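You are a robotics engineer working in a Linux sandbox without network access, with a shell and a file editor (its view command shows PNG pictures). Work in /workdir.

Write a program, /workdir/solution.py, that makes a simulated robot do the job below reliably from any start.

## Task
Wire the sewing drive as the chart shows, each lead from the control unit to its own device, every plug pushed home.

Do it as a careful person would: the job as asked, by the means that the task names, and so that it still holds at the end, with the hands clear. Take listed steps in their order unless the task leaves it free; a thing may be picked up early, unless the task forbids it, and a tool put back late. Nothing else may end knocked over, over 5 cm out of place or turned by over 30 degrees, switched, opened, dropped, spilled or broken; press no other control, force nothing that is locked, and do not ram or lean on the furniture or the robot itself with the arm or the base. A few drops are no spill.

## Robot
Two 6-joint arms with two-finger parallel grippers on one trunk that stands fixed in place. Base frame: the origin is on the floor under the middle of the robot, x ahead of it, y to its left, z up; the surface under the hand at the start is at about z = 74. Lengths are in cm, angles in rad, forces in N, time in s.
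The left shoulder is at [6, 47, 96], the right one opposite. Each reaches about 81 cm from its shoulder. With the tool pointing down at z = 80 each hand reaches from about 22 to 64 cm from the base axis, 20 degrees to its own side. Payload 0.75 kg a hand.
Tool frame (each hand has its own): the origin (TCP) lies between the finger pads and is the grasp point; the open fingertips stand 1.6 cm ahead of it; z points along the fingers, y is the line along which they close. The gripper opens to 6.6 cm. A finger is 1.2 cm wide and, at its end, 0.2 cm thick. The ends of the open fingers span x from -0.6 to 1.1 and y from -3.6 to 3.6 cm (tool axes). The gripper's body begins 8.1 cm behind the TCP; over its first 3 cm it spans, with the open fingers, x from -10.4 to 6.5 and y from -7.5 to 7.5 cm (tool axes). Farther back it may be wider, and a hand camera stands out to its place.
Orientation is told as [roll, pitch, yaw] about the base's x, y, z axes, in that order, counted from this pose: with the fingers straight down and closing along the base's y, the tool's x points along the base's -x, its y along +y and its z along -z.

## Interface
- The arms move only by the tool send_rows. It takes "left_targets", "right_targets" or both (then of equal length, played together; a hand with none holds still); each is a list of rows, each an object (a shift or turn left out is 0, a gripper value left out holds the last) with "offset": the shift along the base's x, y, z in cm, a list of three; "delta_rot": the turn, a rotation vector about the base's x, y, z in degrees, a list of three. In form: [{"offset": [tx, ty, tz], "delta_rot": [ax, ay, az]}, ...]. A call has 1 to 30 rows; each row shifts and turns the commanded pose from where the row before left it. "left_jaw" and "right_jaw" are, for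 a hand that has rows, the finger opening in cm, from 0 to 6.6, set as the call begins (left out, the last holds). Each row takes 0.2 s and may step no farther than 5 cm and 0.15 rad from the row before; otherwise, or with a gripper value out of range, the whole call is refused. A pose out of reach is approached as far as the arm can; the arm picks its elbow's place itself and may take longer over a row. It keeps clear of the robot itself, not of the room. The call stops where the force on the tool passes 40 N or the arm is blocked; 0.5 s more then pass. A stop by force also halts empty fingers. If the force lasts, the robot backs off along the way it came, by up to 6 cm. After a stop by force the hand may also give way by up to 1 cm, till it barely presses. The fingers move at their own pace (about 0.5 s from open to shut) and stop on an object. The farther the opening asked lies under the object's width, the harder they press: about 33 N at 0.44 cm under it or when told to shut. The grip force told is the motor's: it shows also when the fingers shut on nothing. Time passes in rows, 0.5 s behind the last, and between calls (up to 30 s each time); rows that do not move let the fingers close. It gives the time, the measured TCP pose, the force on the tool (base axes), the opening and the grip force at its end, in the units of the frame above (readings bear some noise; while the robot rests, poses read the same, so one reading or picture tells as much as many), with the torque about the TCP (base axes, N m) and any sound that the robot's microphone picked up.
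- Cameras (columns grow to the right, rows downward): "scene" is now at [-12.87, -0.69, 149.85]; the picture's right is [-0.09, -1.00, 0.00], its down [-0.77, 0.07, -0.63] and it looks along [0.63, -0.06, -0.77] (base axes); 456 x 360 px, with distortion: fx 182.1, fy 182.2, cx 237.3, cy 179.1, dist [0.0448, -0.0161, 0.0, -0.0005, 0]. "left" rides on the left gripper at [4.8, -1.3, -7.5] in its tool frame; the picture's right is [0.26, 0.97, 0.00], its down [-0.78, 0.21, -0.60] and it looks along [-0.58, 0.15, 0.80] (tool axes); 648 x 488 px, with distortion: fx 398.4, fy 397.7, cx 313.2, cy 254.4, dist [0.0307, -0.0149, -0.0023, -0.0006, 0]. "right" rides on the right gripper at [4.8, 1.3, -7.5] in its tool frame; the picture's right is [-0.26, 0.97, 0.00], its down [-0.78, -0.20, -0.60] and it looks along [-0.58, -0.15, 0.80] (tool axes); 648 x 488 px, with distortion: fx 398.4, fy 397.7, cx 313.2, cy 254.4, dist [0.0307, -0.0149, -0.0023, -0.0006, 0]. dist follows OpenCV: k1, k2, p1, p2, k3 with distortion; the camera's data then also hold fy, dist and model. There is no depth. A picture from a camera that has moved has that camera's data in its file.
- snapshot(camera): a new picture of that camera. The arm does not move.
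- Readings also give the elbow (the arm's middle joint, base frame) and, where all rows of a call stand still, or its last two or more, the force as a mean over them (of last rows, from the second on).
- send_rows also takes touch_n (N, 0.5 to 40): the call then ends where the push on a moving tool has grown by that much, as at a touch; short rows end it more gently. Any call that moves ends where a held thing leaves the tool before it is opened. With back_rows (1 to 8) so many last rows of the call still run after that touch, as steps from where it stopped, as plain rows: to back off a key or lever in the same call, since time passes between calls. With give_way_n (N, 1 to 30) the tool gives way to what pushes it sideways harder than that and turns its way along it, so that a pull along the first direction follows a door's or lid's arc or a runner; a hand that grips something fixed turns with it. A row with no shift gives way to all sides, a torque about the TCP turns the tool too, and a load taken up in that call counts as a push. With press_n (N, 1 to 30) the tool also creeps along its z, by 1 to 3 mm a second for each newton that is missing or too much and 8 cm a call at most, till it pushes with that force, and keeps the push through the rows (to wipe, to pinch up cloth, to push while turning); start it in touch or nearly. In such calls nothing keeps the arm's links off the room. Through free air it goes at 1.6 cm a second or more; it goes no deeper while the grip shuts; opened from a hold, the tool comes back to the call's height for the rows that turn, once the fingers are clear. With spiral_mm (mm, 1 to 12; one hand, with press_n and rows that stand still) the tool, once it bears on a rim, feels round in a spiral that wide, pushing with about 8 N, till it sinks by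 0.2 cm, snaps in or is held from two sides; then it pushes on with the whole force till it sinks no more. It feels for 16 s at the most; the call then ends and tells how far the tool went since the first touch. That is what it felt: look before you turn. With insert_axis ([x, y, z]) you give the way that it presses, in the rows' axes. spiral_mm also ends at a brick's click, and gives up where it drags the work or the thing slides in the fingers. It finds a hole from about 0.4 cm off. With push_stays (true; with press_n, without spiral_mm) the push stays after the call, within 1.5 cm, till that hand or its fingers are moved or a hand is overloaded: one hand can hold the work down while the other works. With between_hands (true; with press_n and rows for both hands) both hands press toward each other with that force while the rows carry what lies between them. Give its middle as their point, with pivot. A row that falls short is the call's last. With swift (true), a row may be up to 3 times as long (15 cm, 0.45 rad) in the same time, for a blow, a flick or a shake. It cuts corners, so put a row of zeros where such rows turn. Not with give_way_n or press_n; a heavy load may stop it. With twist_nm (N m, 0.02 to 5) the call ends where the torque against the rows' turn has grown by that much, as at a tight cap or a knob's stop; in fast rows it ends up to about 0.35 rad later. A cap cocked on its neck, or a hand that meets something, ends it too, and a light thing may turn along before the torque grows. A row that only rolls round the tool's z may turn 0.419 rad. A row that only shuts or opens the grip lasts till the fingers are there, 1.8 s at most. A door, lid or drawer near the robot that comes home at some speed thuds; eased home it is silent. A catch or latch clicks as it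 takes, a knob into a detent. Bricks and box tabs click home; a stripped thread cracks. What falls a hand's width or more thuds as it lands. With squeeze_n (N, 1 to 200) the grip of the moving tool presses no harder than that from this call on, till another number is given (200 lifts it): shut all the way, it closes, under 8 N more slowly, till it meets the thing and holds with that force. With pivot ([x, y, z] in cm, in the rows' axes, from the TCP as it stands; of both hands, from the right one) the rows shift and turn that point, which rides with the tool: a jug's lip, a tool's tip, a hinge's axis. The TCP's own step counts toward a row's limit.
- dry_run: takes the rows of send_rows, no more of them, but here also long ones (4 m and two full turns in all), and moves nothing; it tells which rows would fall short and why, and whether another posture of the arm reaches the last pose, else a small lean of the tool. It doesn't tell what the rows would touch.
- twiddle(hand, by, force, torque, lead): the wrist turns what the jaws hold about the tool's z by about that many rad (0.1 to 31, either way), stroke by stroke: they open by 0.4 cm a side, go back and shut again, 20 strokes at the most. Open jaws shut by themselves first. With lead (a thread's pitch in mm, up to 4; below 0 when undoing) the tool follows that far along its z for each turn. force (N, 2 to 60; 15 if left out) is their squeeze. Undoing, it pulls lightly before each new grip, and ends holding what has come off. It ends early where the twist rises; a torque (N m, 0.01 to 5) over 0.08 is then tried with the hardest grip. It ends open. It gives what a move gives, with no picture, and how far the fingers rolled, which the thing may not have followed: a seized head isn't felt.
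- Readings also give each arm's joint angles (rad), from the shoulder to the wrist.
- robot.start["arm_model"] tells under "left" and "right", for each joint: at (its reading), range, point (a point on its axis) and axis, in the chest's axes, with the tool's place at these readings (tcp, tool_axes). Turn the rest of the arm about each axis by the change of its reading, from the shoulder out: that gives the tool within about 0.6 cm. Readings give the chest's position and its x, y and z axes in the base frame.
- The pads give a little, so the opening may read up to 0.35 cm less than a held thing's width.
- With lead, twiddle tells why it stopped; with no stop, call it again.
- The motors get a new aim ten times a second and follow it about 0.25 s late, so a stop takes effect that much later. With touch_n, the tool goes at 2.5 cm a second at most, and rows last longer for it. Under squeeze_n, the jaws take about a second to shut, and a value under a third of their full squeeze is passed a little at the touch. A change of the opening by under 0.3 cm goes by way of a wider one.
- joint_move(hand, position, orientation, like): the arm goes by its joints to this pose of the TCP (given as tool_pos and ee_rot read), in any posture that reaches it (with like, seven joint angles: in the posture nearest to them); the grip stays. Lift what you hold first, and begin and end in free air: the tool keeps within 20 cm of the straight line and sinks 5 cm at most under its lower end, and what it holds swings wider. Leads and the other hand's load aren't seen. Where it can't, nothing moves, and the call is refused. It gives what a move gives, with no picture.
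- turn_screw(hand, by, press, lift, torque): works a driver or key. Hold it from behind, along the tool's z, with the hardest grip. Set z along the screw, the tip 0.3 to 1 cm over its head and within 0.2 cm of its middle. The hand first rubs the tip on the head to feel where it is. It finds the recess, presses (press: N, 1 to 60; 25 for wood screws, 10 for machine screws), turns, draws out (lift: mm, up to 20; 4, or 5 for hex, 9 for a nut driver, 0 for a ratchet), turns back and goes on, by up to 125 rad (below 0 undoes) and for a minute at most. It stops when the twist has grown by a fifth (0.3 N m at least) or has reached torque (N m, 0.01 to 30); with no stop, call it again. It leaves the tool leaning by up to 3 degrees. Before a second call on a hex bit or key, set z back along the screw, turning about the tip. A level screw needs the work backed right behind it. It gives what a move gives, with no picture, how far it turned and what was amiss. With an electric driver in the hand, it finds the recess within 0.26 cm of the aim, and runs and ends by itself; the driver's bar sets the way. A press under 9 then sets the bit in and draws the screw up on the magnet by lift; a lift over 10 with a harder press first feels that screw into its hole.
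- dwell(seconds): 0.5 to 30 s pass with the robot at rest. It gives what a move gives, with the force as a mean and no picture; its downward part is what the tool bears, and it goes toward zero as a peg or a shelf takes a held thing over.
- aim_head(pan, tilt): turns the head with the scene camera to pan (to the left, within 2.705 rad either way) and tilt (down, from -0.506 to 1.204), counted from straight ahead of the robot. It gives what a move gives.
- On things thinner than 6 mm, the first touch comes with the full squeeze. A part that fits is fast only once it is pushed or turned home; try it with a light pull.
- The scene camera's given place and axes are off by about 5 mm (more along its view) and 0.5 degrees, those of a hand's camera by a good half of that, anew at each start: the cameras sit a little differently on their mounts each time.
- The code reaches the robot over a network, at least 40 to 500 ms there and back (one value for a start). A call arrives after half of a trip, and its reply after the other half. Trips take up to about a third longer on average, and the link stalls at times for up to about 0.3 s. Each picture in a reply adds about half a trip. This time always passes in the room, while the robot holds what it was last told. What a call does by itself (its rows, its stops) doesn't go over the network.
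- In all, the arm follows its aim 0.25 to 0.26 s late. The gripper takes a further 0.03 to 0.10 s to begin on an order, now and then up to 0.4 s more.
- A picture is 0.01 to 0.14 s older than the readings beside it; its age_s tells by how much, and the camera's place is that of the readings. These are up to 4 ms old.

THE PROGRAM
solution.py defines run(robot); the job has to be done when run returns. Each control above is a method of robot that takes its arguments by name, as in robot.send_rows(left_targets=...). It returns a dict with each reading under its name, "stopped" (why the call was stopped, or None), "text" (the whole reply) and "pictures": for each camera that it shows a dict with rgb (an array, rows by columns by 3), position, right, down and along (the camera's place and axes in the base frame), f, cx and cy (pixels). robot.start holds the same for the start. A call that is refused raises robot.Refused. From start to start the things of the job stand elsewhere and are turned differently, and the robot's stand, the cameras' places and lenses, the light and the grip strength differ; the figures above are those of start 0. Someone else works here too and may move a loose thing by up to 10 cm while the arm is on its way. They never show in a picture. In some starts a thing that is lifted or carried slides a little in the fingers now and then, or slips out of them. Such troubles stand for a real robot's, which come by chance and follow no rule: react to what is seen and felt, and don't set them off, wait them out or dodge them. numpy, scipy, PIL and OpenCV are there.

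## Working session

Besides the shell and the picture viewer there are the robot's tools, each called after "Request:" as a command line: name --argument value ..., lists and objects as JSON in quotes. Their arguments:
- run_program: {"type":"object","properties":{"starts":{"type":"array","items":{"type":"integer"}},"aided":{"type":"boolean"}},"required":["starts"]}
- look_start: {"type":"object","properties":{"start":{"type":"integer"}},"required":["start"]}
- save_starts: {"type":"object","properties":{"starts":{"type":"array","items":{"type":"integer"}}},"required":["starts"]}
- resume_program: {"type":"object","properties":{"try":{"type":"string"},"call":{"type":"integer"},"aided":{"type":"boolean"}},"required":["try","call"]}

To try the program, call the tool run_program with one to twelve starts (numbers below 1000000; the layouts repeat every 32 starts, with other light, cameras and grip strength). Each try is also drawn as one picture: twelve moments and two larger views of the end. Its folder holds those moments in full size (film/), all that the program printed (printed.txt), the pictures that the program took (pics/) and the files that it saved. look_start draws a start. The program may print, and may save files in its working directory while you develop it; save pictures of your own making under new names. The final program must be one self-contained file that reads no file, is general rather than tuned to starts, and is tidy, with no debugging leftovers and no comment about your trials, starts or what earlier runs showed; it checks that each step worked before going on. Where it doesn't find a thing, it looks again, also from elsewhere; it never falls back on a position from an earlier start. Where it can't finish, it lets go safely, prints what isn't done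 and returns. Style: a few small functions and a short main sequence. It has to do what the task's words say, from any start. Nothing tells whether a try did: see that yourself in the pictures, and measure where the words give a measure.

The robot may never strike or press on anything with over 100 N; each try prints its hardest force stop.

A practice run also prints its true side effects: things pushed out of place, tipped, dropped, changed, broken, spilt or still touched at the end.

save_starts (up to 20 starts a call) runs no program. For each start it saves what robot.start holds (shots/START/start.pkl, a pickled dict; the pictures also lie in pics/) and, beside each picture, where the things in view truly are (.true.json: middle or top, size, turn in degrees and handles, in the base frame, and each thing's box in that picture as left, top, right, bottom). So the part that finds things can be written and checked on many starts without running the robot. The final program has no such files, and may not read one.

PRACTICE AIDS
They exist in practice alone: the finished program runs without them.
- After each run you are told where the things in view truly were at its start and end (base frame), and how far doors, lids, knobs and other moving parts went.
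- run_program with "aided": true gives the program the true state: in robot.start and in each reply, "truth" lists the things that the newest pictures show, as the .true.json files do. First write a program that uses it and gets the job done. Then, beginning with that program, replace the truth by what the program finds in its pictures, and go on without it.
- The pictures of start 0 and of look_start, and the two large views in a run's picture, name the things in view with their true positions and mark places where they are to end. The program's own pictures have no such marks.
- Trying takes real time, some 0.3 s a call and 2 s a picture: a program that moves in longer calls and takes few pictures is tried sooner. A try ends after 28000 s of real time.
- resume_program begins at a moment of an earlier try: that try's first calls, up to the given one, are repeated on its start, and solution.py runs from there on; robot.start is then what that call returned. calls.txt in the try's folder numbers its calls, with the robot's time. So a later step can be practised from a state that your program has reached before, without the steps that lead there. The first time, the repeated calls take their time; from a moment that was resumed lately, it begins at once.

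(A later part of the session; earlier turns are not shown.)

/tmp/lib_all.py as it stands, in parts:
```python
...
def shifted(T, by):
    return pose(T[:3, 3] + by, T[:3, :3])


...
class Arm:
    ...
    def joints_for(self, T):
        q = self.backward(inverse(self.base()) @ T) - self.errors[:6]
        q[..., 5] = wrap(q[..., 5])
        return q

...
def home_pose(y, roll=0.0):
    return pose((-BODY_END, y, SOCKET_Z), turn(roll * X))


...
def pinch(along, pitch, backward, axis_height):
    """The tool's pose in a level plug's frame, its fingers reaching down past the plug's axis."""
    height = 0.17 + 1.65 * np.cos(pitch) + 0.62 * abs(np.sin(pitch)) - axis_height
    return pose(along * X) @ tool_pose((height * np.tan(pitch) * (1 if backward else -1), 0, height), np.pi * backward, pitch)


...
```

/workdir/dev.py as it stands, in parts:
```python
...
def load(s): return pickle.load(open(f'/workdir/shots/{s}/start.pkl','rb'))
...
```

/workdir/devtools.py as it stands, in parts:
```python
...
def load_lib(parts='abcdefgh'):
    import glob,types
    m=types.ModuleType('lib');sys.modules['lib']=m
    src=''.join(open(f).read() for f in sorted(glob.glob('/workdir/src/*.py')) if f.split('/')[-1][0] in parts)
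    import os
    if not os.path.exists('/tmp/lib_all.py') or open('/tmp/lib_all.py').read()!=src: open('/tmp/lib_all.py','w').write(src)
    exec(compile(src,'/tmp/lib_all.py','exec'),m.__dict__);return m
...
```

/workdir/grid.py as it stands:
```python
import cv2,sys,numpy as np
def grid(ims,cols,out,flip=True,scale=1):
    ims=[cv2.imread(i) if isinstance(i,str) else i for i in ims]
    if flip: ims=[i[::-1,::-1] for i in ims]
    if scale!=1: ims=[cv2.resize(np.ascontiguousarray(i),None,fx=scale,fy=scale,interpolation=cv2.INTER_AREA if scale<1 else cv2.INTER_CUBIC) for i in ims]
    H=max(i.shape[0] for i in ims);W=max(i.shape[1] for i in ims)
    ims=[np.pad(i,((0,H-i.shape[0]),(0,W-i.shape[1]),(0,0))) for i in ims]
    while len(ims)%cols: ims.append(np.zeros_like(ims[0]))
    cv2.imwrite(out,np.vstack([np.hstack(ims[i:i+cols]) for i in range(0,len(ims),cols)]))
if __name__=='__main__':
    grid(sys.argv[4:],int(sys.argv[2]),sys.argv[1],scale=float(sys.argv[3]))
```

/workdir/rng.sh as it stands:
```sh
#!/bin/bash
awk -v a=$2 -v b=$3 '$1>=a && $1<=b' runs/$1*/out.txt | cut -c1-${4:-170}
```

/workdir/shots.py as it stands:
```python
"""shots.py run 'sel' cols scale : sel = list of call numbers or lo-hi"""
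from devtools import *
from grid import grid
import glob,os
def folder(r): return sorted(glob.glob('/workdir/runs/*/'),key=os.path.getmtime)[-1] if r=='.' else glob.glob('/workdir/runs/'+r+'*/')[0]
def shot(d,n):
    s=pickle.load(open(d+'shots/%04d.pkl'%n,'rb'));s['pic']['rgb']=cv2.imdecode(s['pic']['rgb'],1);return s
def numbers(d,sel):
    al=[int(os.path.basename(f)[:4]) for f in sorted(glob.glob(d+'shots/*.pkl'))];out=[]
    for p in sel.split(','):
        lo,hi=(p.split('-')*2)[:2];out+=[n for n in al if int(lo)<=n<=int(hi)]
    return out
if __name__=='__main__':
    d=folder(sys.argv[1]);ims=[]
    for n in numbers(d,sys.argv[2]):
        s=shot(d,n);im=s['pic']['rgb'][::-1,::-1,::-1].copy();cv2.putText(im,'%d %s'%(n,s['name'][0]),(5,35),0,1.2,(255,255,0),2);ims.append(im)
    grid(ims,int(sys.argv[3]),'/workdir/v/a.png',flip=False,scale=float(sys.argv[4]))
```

View /workdir/v/a.png

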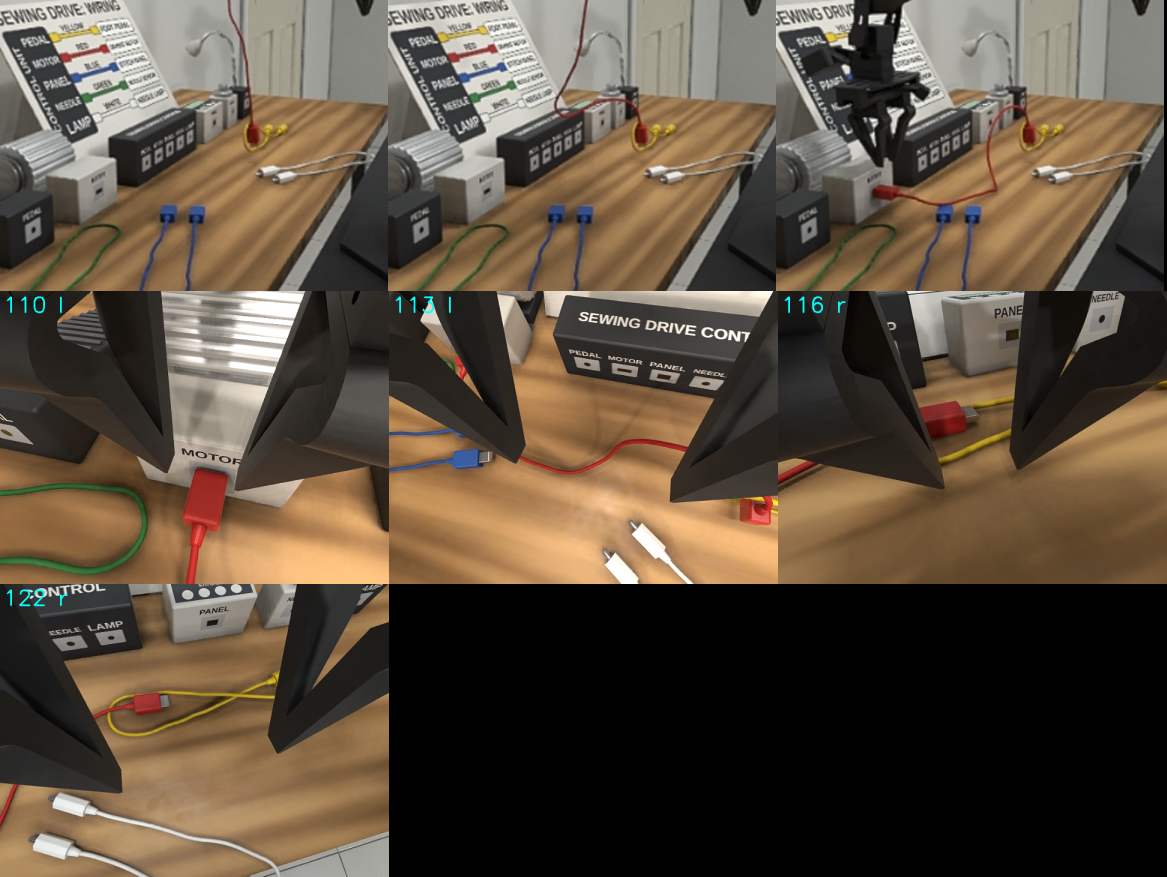

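```bash
cd /workdir; ./rng.sh 019_start0 91 111 210; python3 - <<'E'
from shots import *
L=load_lib();d=folder('019_start0')
import gzip
p=pickle.load(gzip.open(d+'ck_90.pkl' if os.path.exists(d+'ck_90.pkl') else sorted(glob.glob(d+'ck_9*'))[0]))
a=p.arms[1];lead=p.leads['white']
for n in numbers(d,'91-111'): print(n,shot(d,n)['q'])
hold=L.pinch(-0.1,np.radians(40),False,0.75)
for roll in (0,-12,12,-22,22,-32,32):
    T=L.home_pose(-39.5,np.radians(roll))@hold
    print(roll,[a.joints_for(L.shifted(T,by))[3:] for by in ((0,0,0),(-5.5,0,0),(-3,0,4),(-5.5,0,3),(-5.5,0,7))])
E
```

```text
91    look right False (-25.1 6.8 17.6 yaw -179) jump [ 0.03  0.    0.01 -0.11 -0.14 -0.05] rt 192
91 CHECKPOINT cpu 20
91    plugs [('y', '(-7.5 -29.1 0.8 yaw -100)', 0.83), ('y', '(-11.2 -28.6 0.8 yaw 80)', 0.67), ('r', '(-22.0 -23.1 0.7 yaw 109)', 0.81), ('r', '(-18.7 -21.4 0.7 yaw 119)', 0.81), ('b', '(-5.2 12.0 0.7 yaw -120
91 JOB right white cost 8.6 grasp 5.3 -0.10 pitch 40  lean -0.0   from (-24.6 7.5 0.8 yaw 119) spot False to -39.50
93    look right False (-24.0 6.3 4.6 yaw -60) jump [-0.03  0.01 -0.02  0.03 -0.04 -0.2 ] rt 198
93 hover fit 0.78 [ 0.08 -0.15 -0.14 -0.27 -0.62 -1.98] vs truth [-0.09 -0.   -0.09] pitch 0.5 yaw 0.0
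93       ends 0.89 0.89
97 down [ 0.11  0.04  0.06  0.29 -0.09 -0.36]
98 width 1.39
101    look right False (-8.0 -38.7 7.4 yaw -155) jump [ 0.01  0.03 -0.03 -0.05 -0.04  0.03] rt 226
101 hold fit False 0.72 [ 0.03  0.04 -0.09 -0.09 -1.41 -1.38] vs truth [-0.18  0.   -0.07] pitch -2.7 yaw 0.9 1.38
101       ends 1.00 1.00
102 TROUBLE the right arm fell short: out of reach
103       route 9 -2.48
105       route 9 -2.48
108       route 9 -1.46
109 TROUBLE outside the right arm fell short: out of reach
109 CHECKPOINT cpu 21
109       route 9 -0.08
110 TROUBLE outside the right arm fell short: out of reach
110 CHECKPOINT cpu 21
91 [1.11 0.7  0.9  0.32 1.55 0.98]
93 [ 1.    0.74  1.59  1.07  0.67 -2.05]
101 [ 0.45  1.09  2.38 -1.91  0.72  1.92]
0 [array([-3.13,  0.35,  3.04]), array([-3.13,  0.47,  3.05]), array([-3.1 ,  0.24,  3.02]), array([-3.11,  0.33,  3.03]), array([-3.05,  0.13,  2.96])]
-12 [array([-2.52,  0.42,  2.44]), array([-2.6 ,  0.53,  2.58]), array([-2.33,  0.35,  2.25]), array([-2.44,  0.42,  2.4 ]), array([-2.03,  0.29,  1.96])]
12 [array([ 2.54,  0.41, -2.64]), array([ 2.62,  0.53, -2.77]), array([ 2.36,  0.34, -2.47]), array([ 2.48,  0.41, -2.61]), array([ 2.08,  0.27, -2.18])]
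-22 [array([-2.2 ,  0.55,  2.13]), array([-2.28,  0.64,  2.3 ]), array([-2.03,  0.51,  1.97]), array([-2.12,  0.56,  2.11]), array([-1.83,  0.49,  1.77])]
22 [array([ 2.22,  0.54, -2.32]), array([ 2.3 ,  0.64, -2.49]), array([ 2.05,  0.5 , -2.16]), array([ 2.14,  0.55, -2.3 ]), array([ 1.84,  0.47, -1.95])]
-32 [array([-2.01,  0.7 ,  1.94]), array([-2.05,  0.77,  2.11]), array([-1.88,  0.68,  1.82]), array([-1.93,  0.72,  1.94]), array([-1.73,  0.68,  1.68])]
32 [array([ 2.02,  0.69, -2.13]), array([ 2.07,  0.77, -2.3 ]), array([ 1.89,  0.67, -2.01]), array([ 1.95,  0.71, -2.13]), array([ 1.74,  0.66, -1.86])]
```

```bash
cd /workdir && wc -l src/*.py && cat src/a_base.py src/b_rig.py
```

```text
   90 src/a_base.py
  101 src/b_rig.py
  166 src/c_view.py
  184 src/ce_plugs.py
  219 src/d_arm.py
  130 src/e_table.py
  242 src/f_plan.py
  463 src/g_work.py
 1595 total
"""Wires the sewing drive as its chart shows.

Places are in cm in the bench frame: the origin lies on the table under the
middle of the control unit's front, x points into that front, y left, z up.
Poses are 4 x 4 matrices.
"""
from collections import namedtuple
from copy import copy
from itertools import combinations, permutations, product

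import cv2
import numpy as np
from scipy.optimize import linear_sum_assignment
from scipy.spatial import ConvexHull
from scipy.spatial.transform import Rotation

X, Y, Z = np.eye(3)
DOWN = np.diag([-1.0, 1.0, -1.0])   # the tool's axes with the fingers straight down


class Trouble(Exception):
    """A step did not work out."""


# ---------------------------------------------------------------- geometry

def turn(vector):
    return cv2.Rodrigues(np.asarray(vector, float))[0]


def turn_of(matrix):
    return Rotation.from_matrix(matrix).as_rotvec()


def unit(v):
    return v / np.maximum(np.linalg.norm(v, axis=-1, keepdims=True), 1e-9)


def wrap(angle):
    return (angle + np.pi) % (2 * np.pi) - np.pi


def ramp(x, low, high):
    return np.clip((x - low) / (high - low), 0, 1)


def pose(place=(0, 0, 0), axes=np.eye(3)):
    T = np.eye(4)
    T[:3, :3], T[:3, 3] = axes, place
    return T


def inverse(T):
    return pose(-T[:3, :3].T @ T[:3, 3], T[:3, :3].T)


def apply(T, points):
    return np.asarray(points, float) @ T[:3, :3].T + T[:3, 3]


def shifted(T, by):
    return pose(T[:3, 3] + by, T[:3, :3])


def nudged(T, step):
    """T shifted by step[:3] and turned about its own place by step[3:]."""
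    return pose(T[:3, 3] + step[:3], turn(step[3:]) @ T[:3, :3])


def gap(A, B):
    """The step that takes pose B to pose A."""
    return np.r_[A[:3, 3] - B[:3, 3], turn_of(A[:3, :3] @ B[:3, :3].T)]


def line(start, goal, stride):
    """Poses at most stride apart on the straight way to goal."""
    step = gap(goal, start)
    count = int(max(np.linalg.norm(step[:3]), 25 * np.linalg.norm(step[3:])) / stride - 0.01) + 1
    return [nudged(start, step * k / count) for k in range(1, count + 1)]


def apart(A, B):
    return np.linalg.norm(A[:3, 3] - B[:3, 3])


def tool_pose(place, yaw=0.0, pitch=0.0, roll=0.0):
    """Fingers down, then leant sideways by roll and ahead by pitch, then turned by yaw."""
    return pose(place, turn(yaw * Z) @ turn(roll * X) @ turn(-pitch * Y) @ DOWN)


# ---------------------------------------------------------------- the drive's parts

SOCKET_Z = 3.2
PLATE = (1.405, 1.11)   # half width and height of a socket's plate
HOLES = {"jack": (0.36,), "flat": (0.76, 0.28), "square": (0.65, 0.445), "barrel": (0.315,)}
Box = namedtuple("Box", "y half_width height dark")
Circuit = namedtuple("Circuit", "name kind unit_y device")
CONTROL_UNIT = Box(0.0, 11.35, 7.43, True)
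CIRCUITS = [   # in the order of the chart's rows
    Circuit("pedal", "jack", 8.4, Box(37.0, 4.1, 6.37, True)),
    Circuit("motor", "flat", 4.2, Box(22.5, 4.9, 6.3, False)),
    Circuit("panel", "square", 0.0, Box(-20.0, 4.6, 6.35, False)),
    Circuit("needle", "jack", -4.2, Box(-30.5, 2.68, 6.3, False)),
    Circuit("lamp", "barrel", -8.4, Box(-39.5, 2.8, 6.33, True)),
]
BOXES = [CONTROL_UNIT] + [c.device for c in CIRCUITS]
BOX_DEPTH = 5.0
CHART = pose((7.7, -4.57, 0.6), turn(np.radians(30) * Y))
CHART_ROWS = 23.5 - 3.735 * np.arange(5)
CHART_PLUGS = (7.15, -5.35)
TABLE_EDGE_X = -28.0


def outline(y, z, half_y, half_z, bright_outside, slack, sides="lrtb", step=0.35, trim=0.15):
    """Points on a rectangle in the plane x = 0; a row is place, tangent, bright side, slack."""
    rows = []
    for side in sides:
        out = {"l": Y, "r": -Y, "t": Z, "b": -Z}[side]
        along, reach, half = (Z, half_y, half_z) if side in "lr" else (Y, half_z, half_y)
        for s in np.linspace(trim - half, half - trim, max(2, int(2 * half / step))):
            place = y * Y + z * Z + reach * out + s * along
            rows.append(np.r_[place, along, out if bright_outside else -out, slack])
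    return rows


def socket_edges(y, kind, dark_box):
    rows = outline(y, SOCKET_Z, *PLATE, not dark_box, 0.01 if dark_box else 0.02)
    hole = HOLES[kind]
    if len(hole) == 2:
        return rows + outline(y, SOCKET_Z, *hole, True, 0.01, step=0.2, trim=0.1)
    spokes = [turn(a * X) @ Y for a in np.arange(12) * np.pi / 6]
    return rows + [np.r_[y * Y + SOCKET_Z * Z + hole[0] * s, np.cross(X, s), s, 0.01] for s in spokes]


def chart_edges():
    rows = outline(13.88, 16.0, 5.45, 9.7, True, 0.03, "lb", 0.7, 0.7)
    rows += outline(0.05, 15.0, 21.0, 15.0, False, 0.05, "lr", 1.5, 0.7)
    for v in CHART_ROWS:
        rows += outline(13.88, v + 1.85, 5.45, 0.85, True, 0.03, "r", 0.6)
        rows += outline(-12.9, v, 6.35, 1.57, True, 0.03, "tbr", 1.0, 0.7)
        rows += outline(0.9, v, 5.0, 0.37, True, 0.04, "b", 0.7, 0.7)
        for u in CHART_PLUGS:
            rows += outline(u, v, 1.25, 0.85, True, 0.04, "tb", 0.6, 0.35)
    rows, axes = np.array(rows), CHART[:3, :3].T
    return np.c_[apply(CHART, rows[:, :3]), rows[:, 3:6] @ axes, rows[:, 6:9] @ axes, rows[:, 9]]


def drive_edges():
    rows = []
    for c in CIRCUITS:
        rows += socket_edges(c.unit_y, c.kind, True) + socket_edges(c.device.y, c.kind, c.device.dark)
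    for b in BOXES:
        foot = 0.2 if b.dark else 0.31
        rows += outline(b.y, (b.height + foot) / 2, b.half_width, (b.height - foot) / 2, b.dark, 0.06, "lrb", 0.6, 0.4)
        rows += outline(b.y, b.height / 2, b.half_width, b.height / 2 - 0.12, True, 0.1, "t", 0.8, 0.4)
    return np.array(rows)


DRIVE_EDGES, CHART_EDGES = drive_edges(), chart_edges()

# One finger as convex parts in the tool frame, y counted outward from its pad.
FINGER = [
    np.array([(-0.62, 0, 1.65), (0.62, 0, 1.65), (-0.62, 0.25, 1.65), (0.62, 0.25, 1.65),
              (-1.25, 0, -3), (-1.25, 2.0, -3), (1.8, 0, -3), (1.8, 2.0, -3),
              (-1.8, 0, -7), (-1.8, 3, -7), (2.0, 0.2, -5.5), (2.0, 2.3, -5.5)]),
    np.array([(1.9 + 0.95 * np.cos(a), y, -4.9 + 0.95 * np.sin(a))
              for a in np.arange(12) * np.pi / 6 for y in (0.5, 2.5)]
             + [(2, 0.9, -6.6), (1, 3.2, -6.6), (2, 3.2, -6.6)]),
]


def block(low, high, step=1.2):
    """Points on the faces of a box."""
    points = np.array(list(product(*[np.linspace(a, b, int((b - a) / step) + 2) for a, b in zip(low, high)])))
    return points[((points == low) | (points == high)).any(1)]


# The rest of the hand in the tool frame: its rail, its camera, the housing opposite that, and the wrist.
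HAND = np.concatenate([block((-2.5, -7.5, -11), (3, 7.5, -8.1)), block((3, -3, -12), (7, 3, -7)),
                       block((-10.4, -2.2, -14.5), (-2.5, 2.2, -9)), block((-3, -3, -21), (3, 3, -11), 2.5)])
HAND_CORNERS = np.c_[HAND, np.ones(len(HAND))][ConvexHull(HAND).vertices]
FINGER_POINTS = np.concatenate([s * FINGER[0][:4] + (1 - s) * FINGER[0][[4, 6, 5, 7]] for s in np.linspace(0.2, 0.8, 4)]
                               + FINGER)
# What stands on the bench, each as its lowest and highest corner: the boxes, the treadle, the motor,
# the sensor's knob, the lamp's neck and head, and the leaning chart in steps.
FIXTURES = [((0, b.y - b.half_width, 0), (BOX_DEPTH + 0.5, b.y + b.half_width, b.height + 0.1)) for b in BOXES] + [
    ((0, 32.5, 0), (24, 41.5, 7)), ((5, 14, 0), (16, 32, 11.5)), ((0.4, -32.6, 0), (4.6, -28.4, 9.6)),
    ((1.6, -40.4, 0), (3.4, -38.6, 24)), ((4, -43, 14), (20, -31, 26)),
] + [((5.6 + 0.577 * z, -30, z), (40, 21, z + 4)) for z in range(0, 28, 4)]
```

```bash
cd /workdir && cat src/f_plan.py
```

```text
# ---------------------------------------------------------------- choosing what to do

# A grasp pinches a plug that far along it; hold is the tool's pose in the plug's upright frame.
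# A plain grasp serves for plugging in; crossed tells of a cable over the plug ahead of the fingers.
Grasp = namedtuple("Grasp", "cost arm plug along pitch posture hold opening plain crossed")
# A job takes a plug to a socket or to a spot on the table. With both, the whole lead is hoisted clear
# of the others on the way to the socket, and its other plug is laid down at the spot.
Job = namedtuple("Job", "cost grasp socket spot")
NO_JOB = Job(np.inf, None, None, None)
PITCHES = np.radians([-30, -15, 0, 10, 20, 28, 35, 40])
ALONGS = {-0.1: 0.0, -0.55: 0.3, 0.35: 0.3, -0.95: 1.0, 0.9: 1.5, -2.35: 3.0, 3.0: 3.0}   # with their costs
FINGER_GAP = 0.55
THIN = 0.35   # half the width of a plug's boot or tip
CABLE_LENGTH = 42.0
HANG = 46.0   # a lead that hangs from this height clears the table
DETOUR = 7.0   # the cost of putting a plug down on the way
HOPELESS = 25.0
NO_LOAD = np.zeros((0, 3))


def clearance(tool, opening, leads, load=NO_LOAD):
    """The least distance of the hand and its load from what stands on the bench and from plugs that are home."""
    finger = FINGER_POINTS + opening / 2 * Y
    body = apply(tool, HAND)
    points = np.r_[body, apply(tool, np.r_[finger, finger * [1, -1, 1], load])]
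    seated = [((-3.6, y - lead.shape.half_width, SOCKET_Z - 0.7), (0, y + lead.shape.half_width, SOCKET_Z + 0.7))
              for lead in leads.values() for y in lead.home]
    boxes = np.array(FIXTURES + seated, float)
    boxes = boxes[((boxes[:, 0] < points.max(0) + 2) & (boxes[:, 1] > points.min(0) - 2)).all(1)]
    near = points[points[:, 0] > -6, None]
    outside = np.maximum(np.maximum(boxes[:, 0] - near, near - boxes[:, 1]), 0)
    return min(np.sqrt((outside ** 2).sum(-1).min(initial=4.0)), body[:, 2].min() - 1.2, points[:, 2].min() + 0.4)


def pinch(along, pitch, backward, axis_height):
    """The tool's pose in a level plug's frame, its fingers reaching down past the plug's axis."""
    height = 0.17 + 1.65 * np.cos(pitch) + 0.62 * abs(np.sin(pitch)) - axis_height
    return pose(along * X) @ tool_pose((height * np.tan(pitch) * (1 if backward else -1), 0, height), np.pi * backward, pitch)


def standing(plug, shape):
    """A lying plug's half width and the height of its axis."""
    return (shape.half_height, shape.half_width) if on_its_side(plug, shape) else (shape.half_width, shape.half_height)


def ways_to_grasp(arm, plug, table, failed):
    """Grasps on the body, boot or tip; next to the drive also ones with the hand leaning away from it."""
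    shape = table.leads[plug.colour].shape
    half, height = standing(plug.pose, shape)
    frame, (cables, others) = upright(plug.pose), table.crowd(plug)
    tried = [g for g in failed if g.plug.colour == plug.colour and apart(g.plug.pose, plug.pose) < 2.5]
    leans = np.sign(frame[0, 1]) * np.array([0, 0.22, 0.44] if frame[0, 3] > -7 else [0])
    for along, lean in product([a for a in ALONGS if a < BODY_END + shape.tip - 1], leans):
        inner = half if abs(along) < BODY_END else THIN
        reach = height - (inner + FINGER_GAP + 0.1) * abs(np.sin(lean))
        beside = (inner + 0.15, inner + FINGER_GAP + 0.5)
        crossed = covered(cables, frame, (along, BODY_END + shape.tip + 0.5), (0, half + 0.5)) > 0.4
        cost = ALONGS[along] + 6 * covered(cables, frame, (along - 0.85, along + 0.85), beside) + 2 * crossed
        cost += 6 * ramp(plug.score, 0.7, 0.45) + 6 * abs(lean)
        for pitch, backward in product(PITCHES, (False, True)) if reach > 0.3 else ():
            hold = pose(axes=turn(lean * X)) @ pinch(along, pitch, backward, reach)
            room, overhang = arm.room(frame @ hold), 2.2 * np.sin(pitch) * (1 if backward else -1)
            if room > 0.02 and (along > -BODY_END or overhang < 0.1):
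                extra = 12 * covered(others, frame, (along - 0.8 + min(overhang, 0), along + 0.8 + max(overhang, 0)), beside)
                extra += 4 * ramp(room, 0.3, 0) + 1.5 * abs(pitch - 0.4)
                extra += sum(1 + 2 * (g.along == along) + (g.pitch == pitch) + (g.arm is arm) for g in tried)
                plain = not (backward or lean or on_its_side(plug.pose, shape)) and pitch >= 0 and -1 < along < 0.5
                yield Grasp(cost + extra, arm, plug, along, pitch, (arm.name, pitch, backward, lean),
                            hold, 2 * (inner + FINGER_GAP), plain, crossed)


def way_into(arm, lead, y, hold, leads, margin):
    """The cost of seating a plug that is held like this, and the plug's pose at home; None if it can't be done."""
    ways = []
    for roll in np.radians([0, -12, 12, -22, 22, -32, 32] if lead.shape.round else [0]):
        tool = home_pose(y, roll) @ hold
        room = arm.room(np.array([shifted(tool, by) for by in ((0, 0, 0), (-lead.shape.tip - 4.5, 0, 0), (-3, 0, 4))])).min()
        if room > margin - 0.1:
            ways.append((4 * ramp(room, 0.45, 0) + abs(roll), roll))
    stretch = lead.shape.tip * ramp(np.linalg.norm((apply(arm.base(), arm.shoulder) - y * Y)[:2]), 58, 72)
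    for cost, roll in sorted(ways):
        tool = home_pose(y, roll) @ hold
        if min(clearance(shifted(tool, up * Z), 2 * lead.shape.half_width + 0.6, leads) for up in (0, 3)) > 0.1 + margin:
            return cost + stretch, home_pose(y, roll)
    return None


def way_down(arm, spot, hold, sideways, leads):
    """The tool's pose for letting a plug go at a spot, or None; one on its side is let go leaning, to fall flat."""
    frames = [pose(1.2 * Z, turn(lean * X)) for lean in (0.8, -0.8)] if sideways else [pose(0.3 * Z)]
    tools = [spot @ frame @ hold for frame in frames]
    return max([T for T in tools if arm.room(T) > 0.03 and clearance(T, 3, leads) > 0.35], key=arm.room, default=None)


def way_to_hoist(arm, shape, hold, start, spot):
    """Three poses of the tool: a held plug's lead hangs over start, it hangs over the spot, its other plug lies there.

    A flat plug comes to lie flat if the hand faces along the spot, one way or the other.
    """
    heading = np.arctan2(spot[1, 0], spot[0, 0])
    yaws = [heading + np.pi, heading] + ([0, 0.5, -0.5, 1, -1] if shape.round else [])
    over = apply(spot, (BODY_END + shape.tip + 1.5) * X) * [1, 1, 0] + HANG * Z
    places = np.array([(*start[:2], HANG), over, over - 14 * spot[:3, 0] - 17 * Z])
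    tools = np.array([[[tool_pose(place, yaw, pitch) for pitch in np.radians(range(20, 81, 15))] for yaw in yaws] for place in places])
    tools = tools @ pose(-apply(inverse(hold), -5 * X))
    room = np.minimum(arm.room(tools), 0.25)
    best = room.max(2).min(0).argmax()
    return tools[range(3), best, room[:, best].argmax(1)]


def burial(lead, plug):
    """The harm in finishing a lead while another's plug lies within its loop, the more the nearer to the drive."""
    ends = lead.circuit.unit_y, lead.circuit.device.y
    half, (x, y) = abs(ends[0] - ends[1]) / 2, plug.pose[:2, 3]
    depth = np.sqrt(2 * (CABLE_LENGTH / np.pi) ** 2 - half ** 2)
    within = ramp(np.hypot(min(x + 4, 0) / depth, (y - np.mean(ends)) / (half + 1)), 1.3, 0.9)
    return within * (2 + 6 * ramp(x, -12, -5))


class Planner:
    """Finds the cheapest next job. Leads are wired one after the other, so that each lies over the earlier ones."""

    def __init__(self, arms, table):
        self.arms, self.table, self.leads = arms, table, table.leads
        self.failed, self.known = [], {}
        self.in_hand = None   # the lead whose plug was last moved to a better spot

    def begun(self):
        return [lead for lead in self.leads.values() if len(lead.home) == 1]

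    def next_job(self):
        """A job for a plug on the table: straight into a socket, or else to a better spot."""
        self.known = {}
        best, choices = NO_JOB, []
        for lead, delay in sorted(self.delays().items(), key=lambda item: item[1]):
            for plug in self.table.loose(lead) if delay < best.cost else ():
                choices.append(self.grasps(plug, delay))
                best = self.direct_job(choices[-1], lead.empty_sockets(), not lead.home, best)
        for grasps in choices:
            best = self.staging_job(grasps, best)
        return best

    def job_in_socket(self, plug, y, hoist):
        """A job for the plug in socket y: pushing it on, or pulling it out to hoist its lead."""
        self.known = {}
        return self.direct_job(self.grasps(plug, 0), [y], hoist, NO_JOB)

    def delays(self):
        """The leads that may be taken next, each with the cost of doing so."""
        if self.begun():
            return dict.fromkeys(self.begun(), 0)
        leads = [lead for lead in self.leads.values() if not lead.home]
        harm = {(a, b): sum(burial(a, plug) for plug in self.table.loose(b)) for a, b in permutations(leads, 2)}
        orders = {order: sum(harm[pair] for pair in combinations(order, 2)) for order in permutations(leads)}
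        return {a: min(cost for order, cost in orders.items() if order[0] is a) + 4 * (a is not self.in_hand) for a in leads}

    def grasps(self, plug, delay):
        return sorted((g._replace(cost=g.cost + delay) for arm in self.arms
                       for g in ways_to_grasp(arm, plug, self.table, self.failed)), key=lambda g: g.cost)

    def fits(self, grasp):
        return clearance(upright(grasp.plug.pose) @ grasp.hold, grasp.opening, self.leads) > (0.35 if grasp.plain else 0.2)

    def socket_cost(self, arm, lead, y, along, pitch):
        key = (arm, y, along, pitch)
            way = way_into(arm, lead, y, pinch(along, pitch, False, lead.shape.half_height), self.leads, 0.15)
            self.known[key] = way[0] if way else np.inf

    def onward_cost(self, lead, spots, sockets, hoist):
        """What it would cost to take a plug from each of these spots, or lying a little askew, to one of these sockets."""
        spots = np.array([spots @ pose(axes=turn(askew * Z)) for askew in (0, 0.5, -0.5)])
        costs = np.full(spots.shape[:-2], HOPELESS)
        for arm, pitch in product(self.arms, PITCHES[2:]):
            entry = min(self.socket_cost(arm, lead, y, -0.1, pitch) + (self.landing(arm, lead, y)[0] if hoist else 0) for y in sockets)
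            if entry < HOPELESS:
                room = arm.room(spots @ pinch(-0.1, pitch, False, lead.shape.half_height))
                costs = np.minimum(costs, entry + 4 * ramp(room, 0.35, 0.05) + 1.5 * abs(pitch - 0.4) + HOPELESS * (room < 0.05))
        return np.average(costs, axis=0, weights=(3, 1, 1))

    def crowd_cost(self, spots, shape, but, scatter):
        crowd = cv2.dilate(np.maximum(*self.table.crowd(but)), np.ones((3, 3), np.uint8))
        return (covered(crowd, spots, (-2.2, 2 + shape.tip), (0.2, 1), 0.4)
                + covered(crowd, spots, (-1.8 - scatter, 1.8 + scatter), (1, 2.6 + scatter), 0.4)) / (1 + scatter)

    def landing(self, arm, lead, y):
        """The cost and the best spot for laying down a lead's other plug on the way to socket y."""
        if (arm, y) not in self.known:
            shape, best = lead.shape, (np.inf, None)
            spots = np.array([pose((px, py, shape.half_height), turn(np.arctan2(py - y, px + 9) * Z))
                              for px, py in product((-19, -16, -13, -10), range(-48, 49, 2)) if 20 < np.hypot(py - y, px + 9) < 34])
            costs = np.minimum(self.onward_cost(lead, spots, set(lead.empty_sockets()) - {y}, False), DETOUR + 2)
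            costs += self.crowd_cost(spots, shape, lead, 1.2)
            for cost, spot in zip(np.sort(costs), spots[np.argsort(costs)]):
                if cost < best[0]:
                    room = arm.room(way_to_hoist(arm, shape, pinch(-0.1, 0.4, False, shape.half_height), spot[:3, 3], spot)).min()
                    if room > 0.05 and cost + 3 * ramp(room, 0.25, 0.05) < best[0]:
                        best = (cost + 3 * ramp(room, 0.25, 0.05), spot)
            self.known[arm, y] = best
        return self.known[arm, y]

    def direct_job(self, grasps, sockets, hoist, best):
        for g, y in product(grasps, sockets):
            if g.plain and g.cost < best.cost:
                lead = self.leads[g.plug.colour]
                cost, spot = g.cost + self.socket_cost(g.arm, lead, y, g.along, g.pitch), None
                if hoist and cost < best.cost:
                    extra, spot = self.landing(g.arm, lead, y)
                    cost += extra
                if cost < best.cost and self.fits(g):
                    best = Job(cost, g, y, spot)
        return best

    def spots_for(self, plug):
        """Level poses on the table, and what each costs as a stop on this plug's way to a socket."""
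        lead, middle = self.leads[plug.colour], self.arms[0].base()[1, 3]
        spots = np.array([pose((x, middle + y, lead.shape.half_height), turn(yaw * Z))
                          for x, y, yaw in product(np.arange(-18, -8, 1.5), range(-24, 25, 2), np.arange(12) * np.pi / 6)])
        ends = [p.pose for p in self.table.loose(lead) if p is not plug] + [shifted(home_pose(y), -5 * X) for y in lead.home]
        cable = spots[:, :3, 3] - (ends + [plug.pose @ pose(-15 * X)])[0][:3, 3]
        cost = self.onward_cost(lead, spots, lead.empty_sockets(), not lead.home) + self.crowd_cost(spots, lead.shape, plug, 0)
        cost += (1 + 3 * len(lead.home)) * np.maximum(np.linalg.norm(cable, axis=1) - CABLE_LENGTH + 5, 0)
        cost += 1.5 * (1 - (spots[:, :3, 0] * unit(cable)).sum(1))
        return spots, cost + 0.03 * np.linalg.norm(spots[:, :3, 3] - plug.pose[:3, 3], axis=1)

    def staging_job(self, grasps, best):
        postures = {}
        for g in grasps:
            if g.cost + DETOUR < best.cost and g.posture not in postures and self.fits(g):
                postures[g.posture] = g
        if postures:
            shape = self.leads[grasps[0].plug.colour].shape
            spots, spot_costs = self.spots_for(grasps[0].plug)
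        for g in postures.values():
            costs = g.cost + DETOUR + spot_costs + 30 * ramp(g.arm.room(spots @ g.hold), 0.15, 0.03)
            for k in np.argsort(costs)[:60]:
                if costs[k] < best.cost and way_down(g.arm, spots[k], g.hold, on_its_side(g.plug.pose, shape), self.leads) is not None:
                    best = Job(costs[k], g, None, spots[k])
        return best
```

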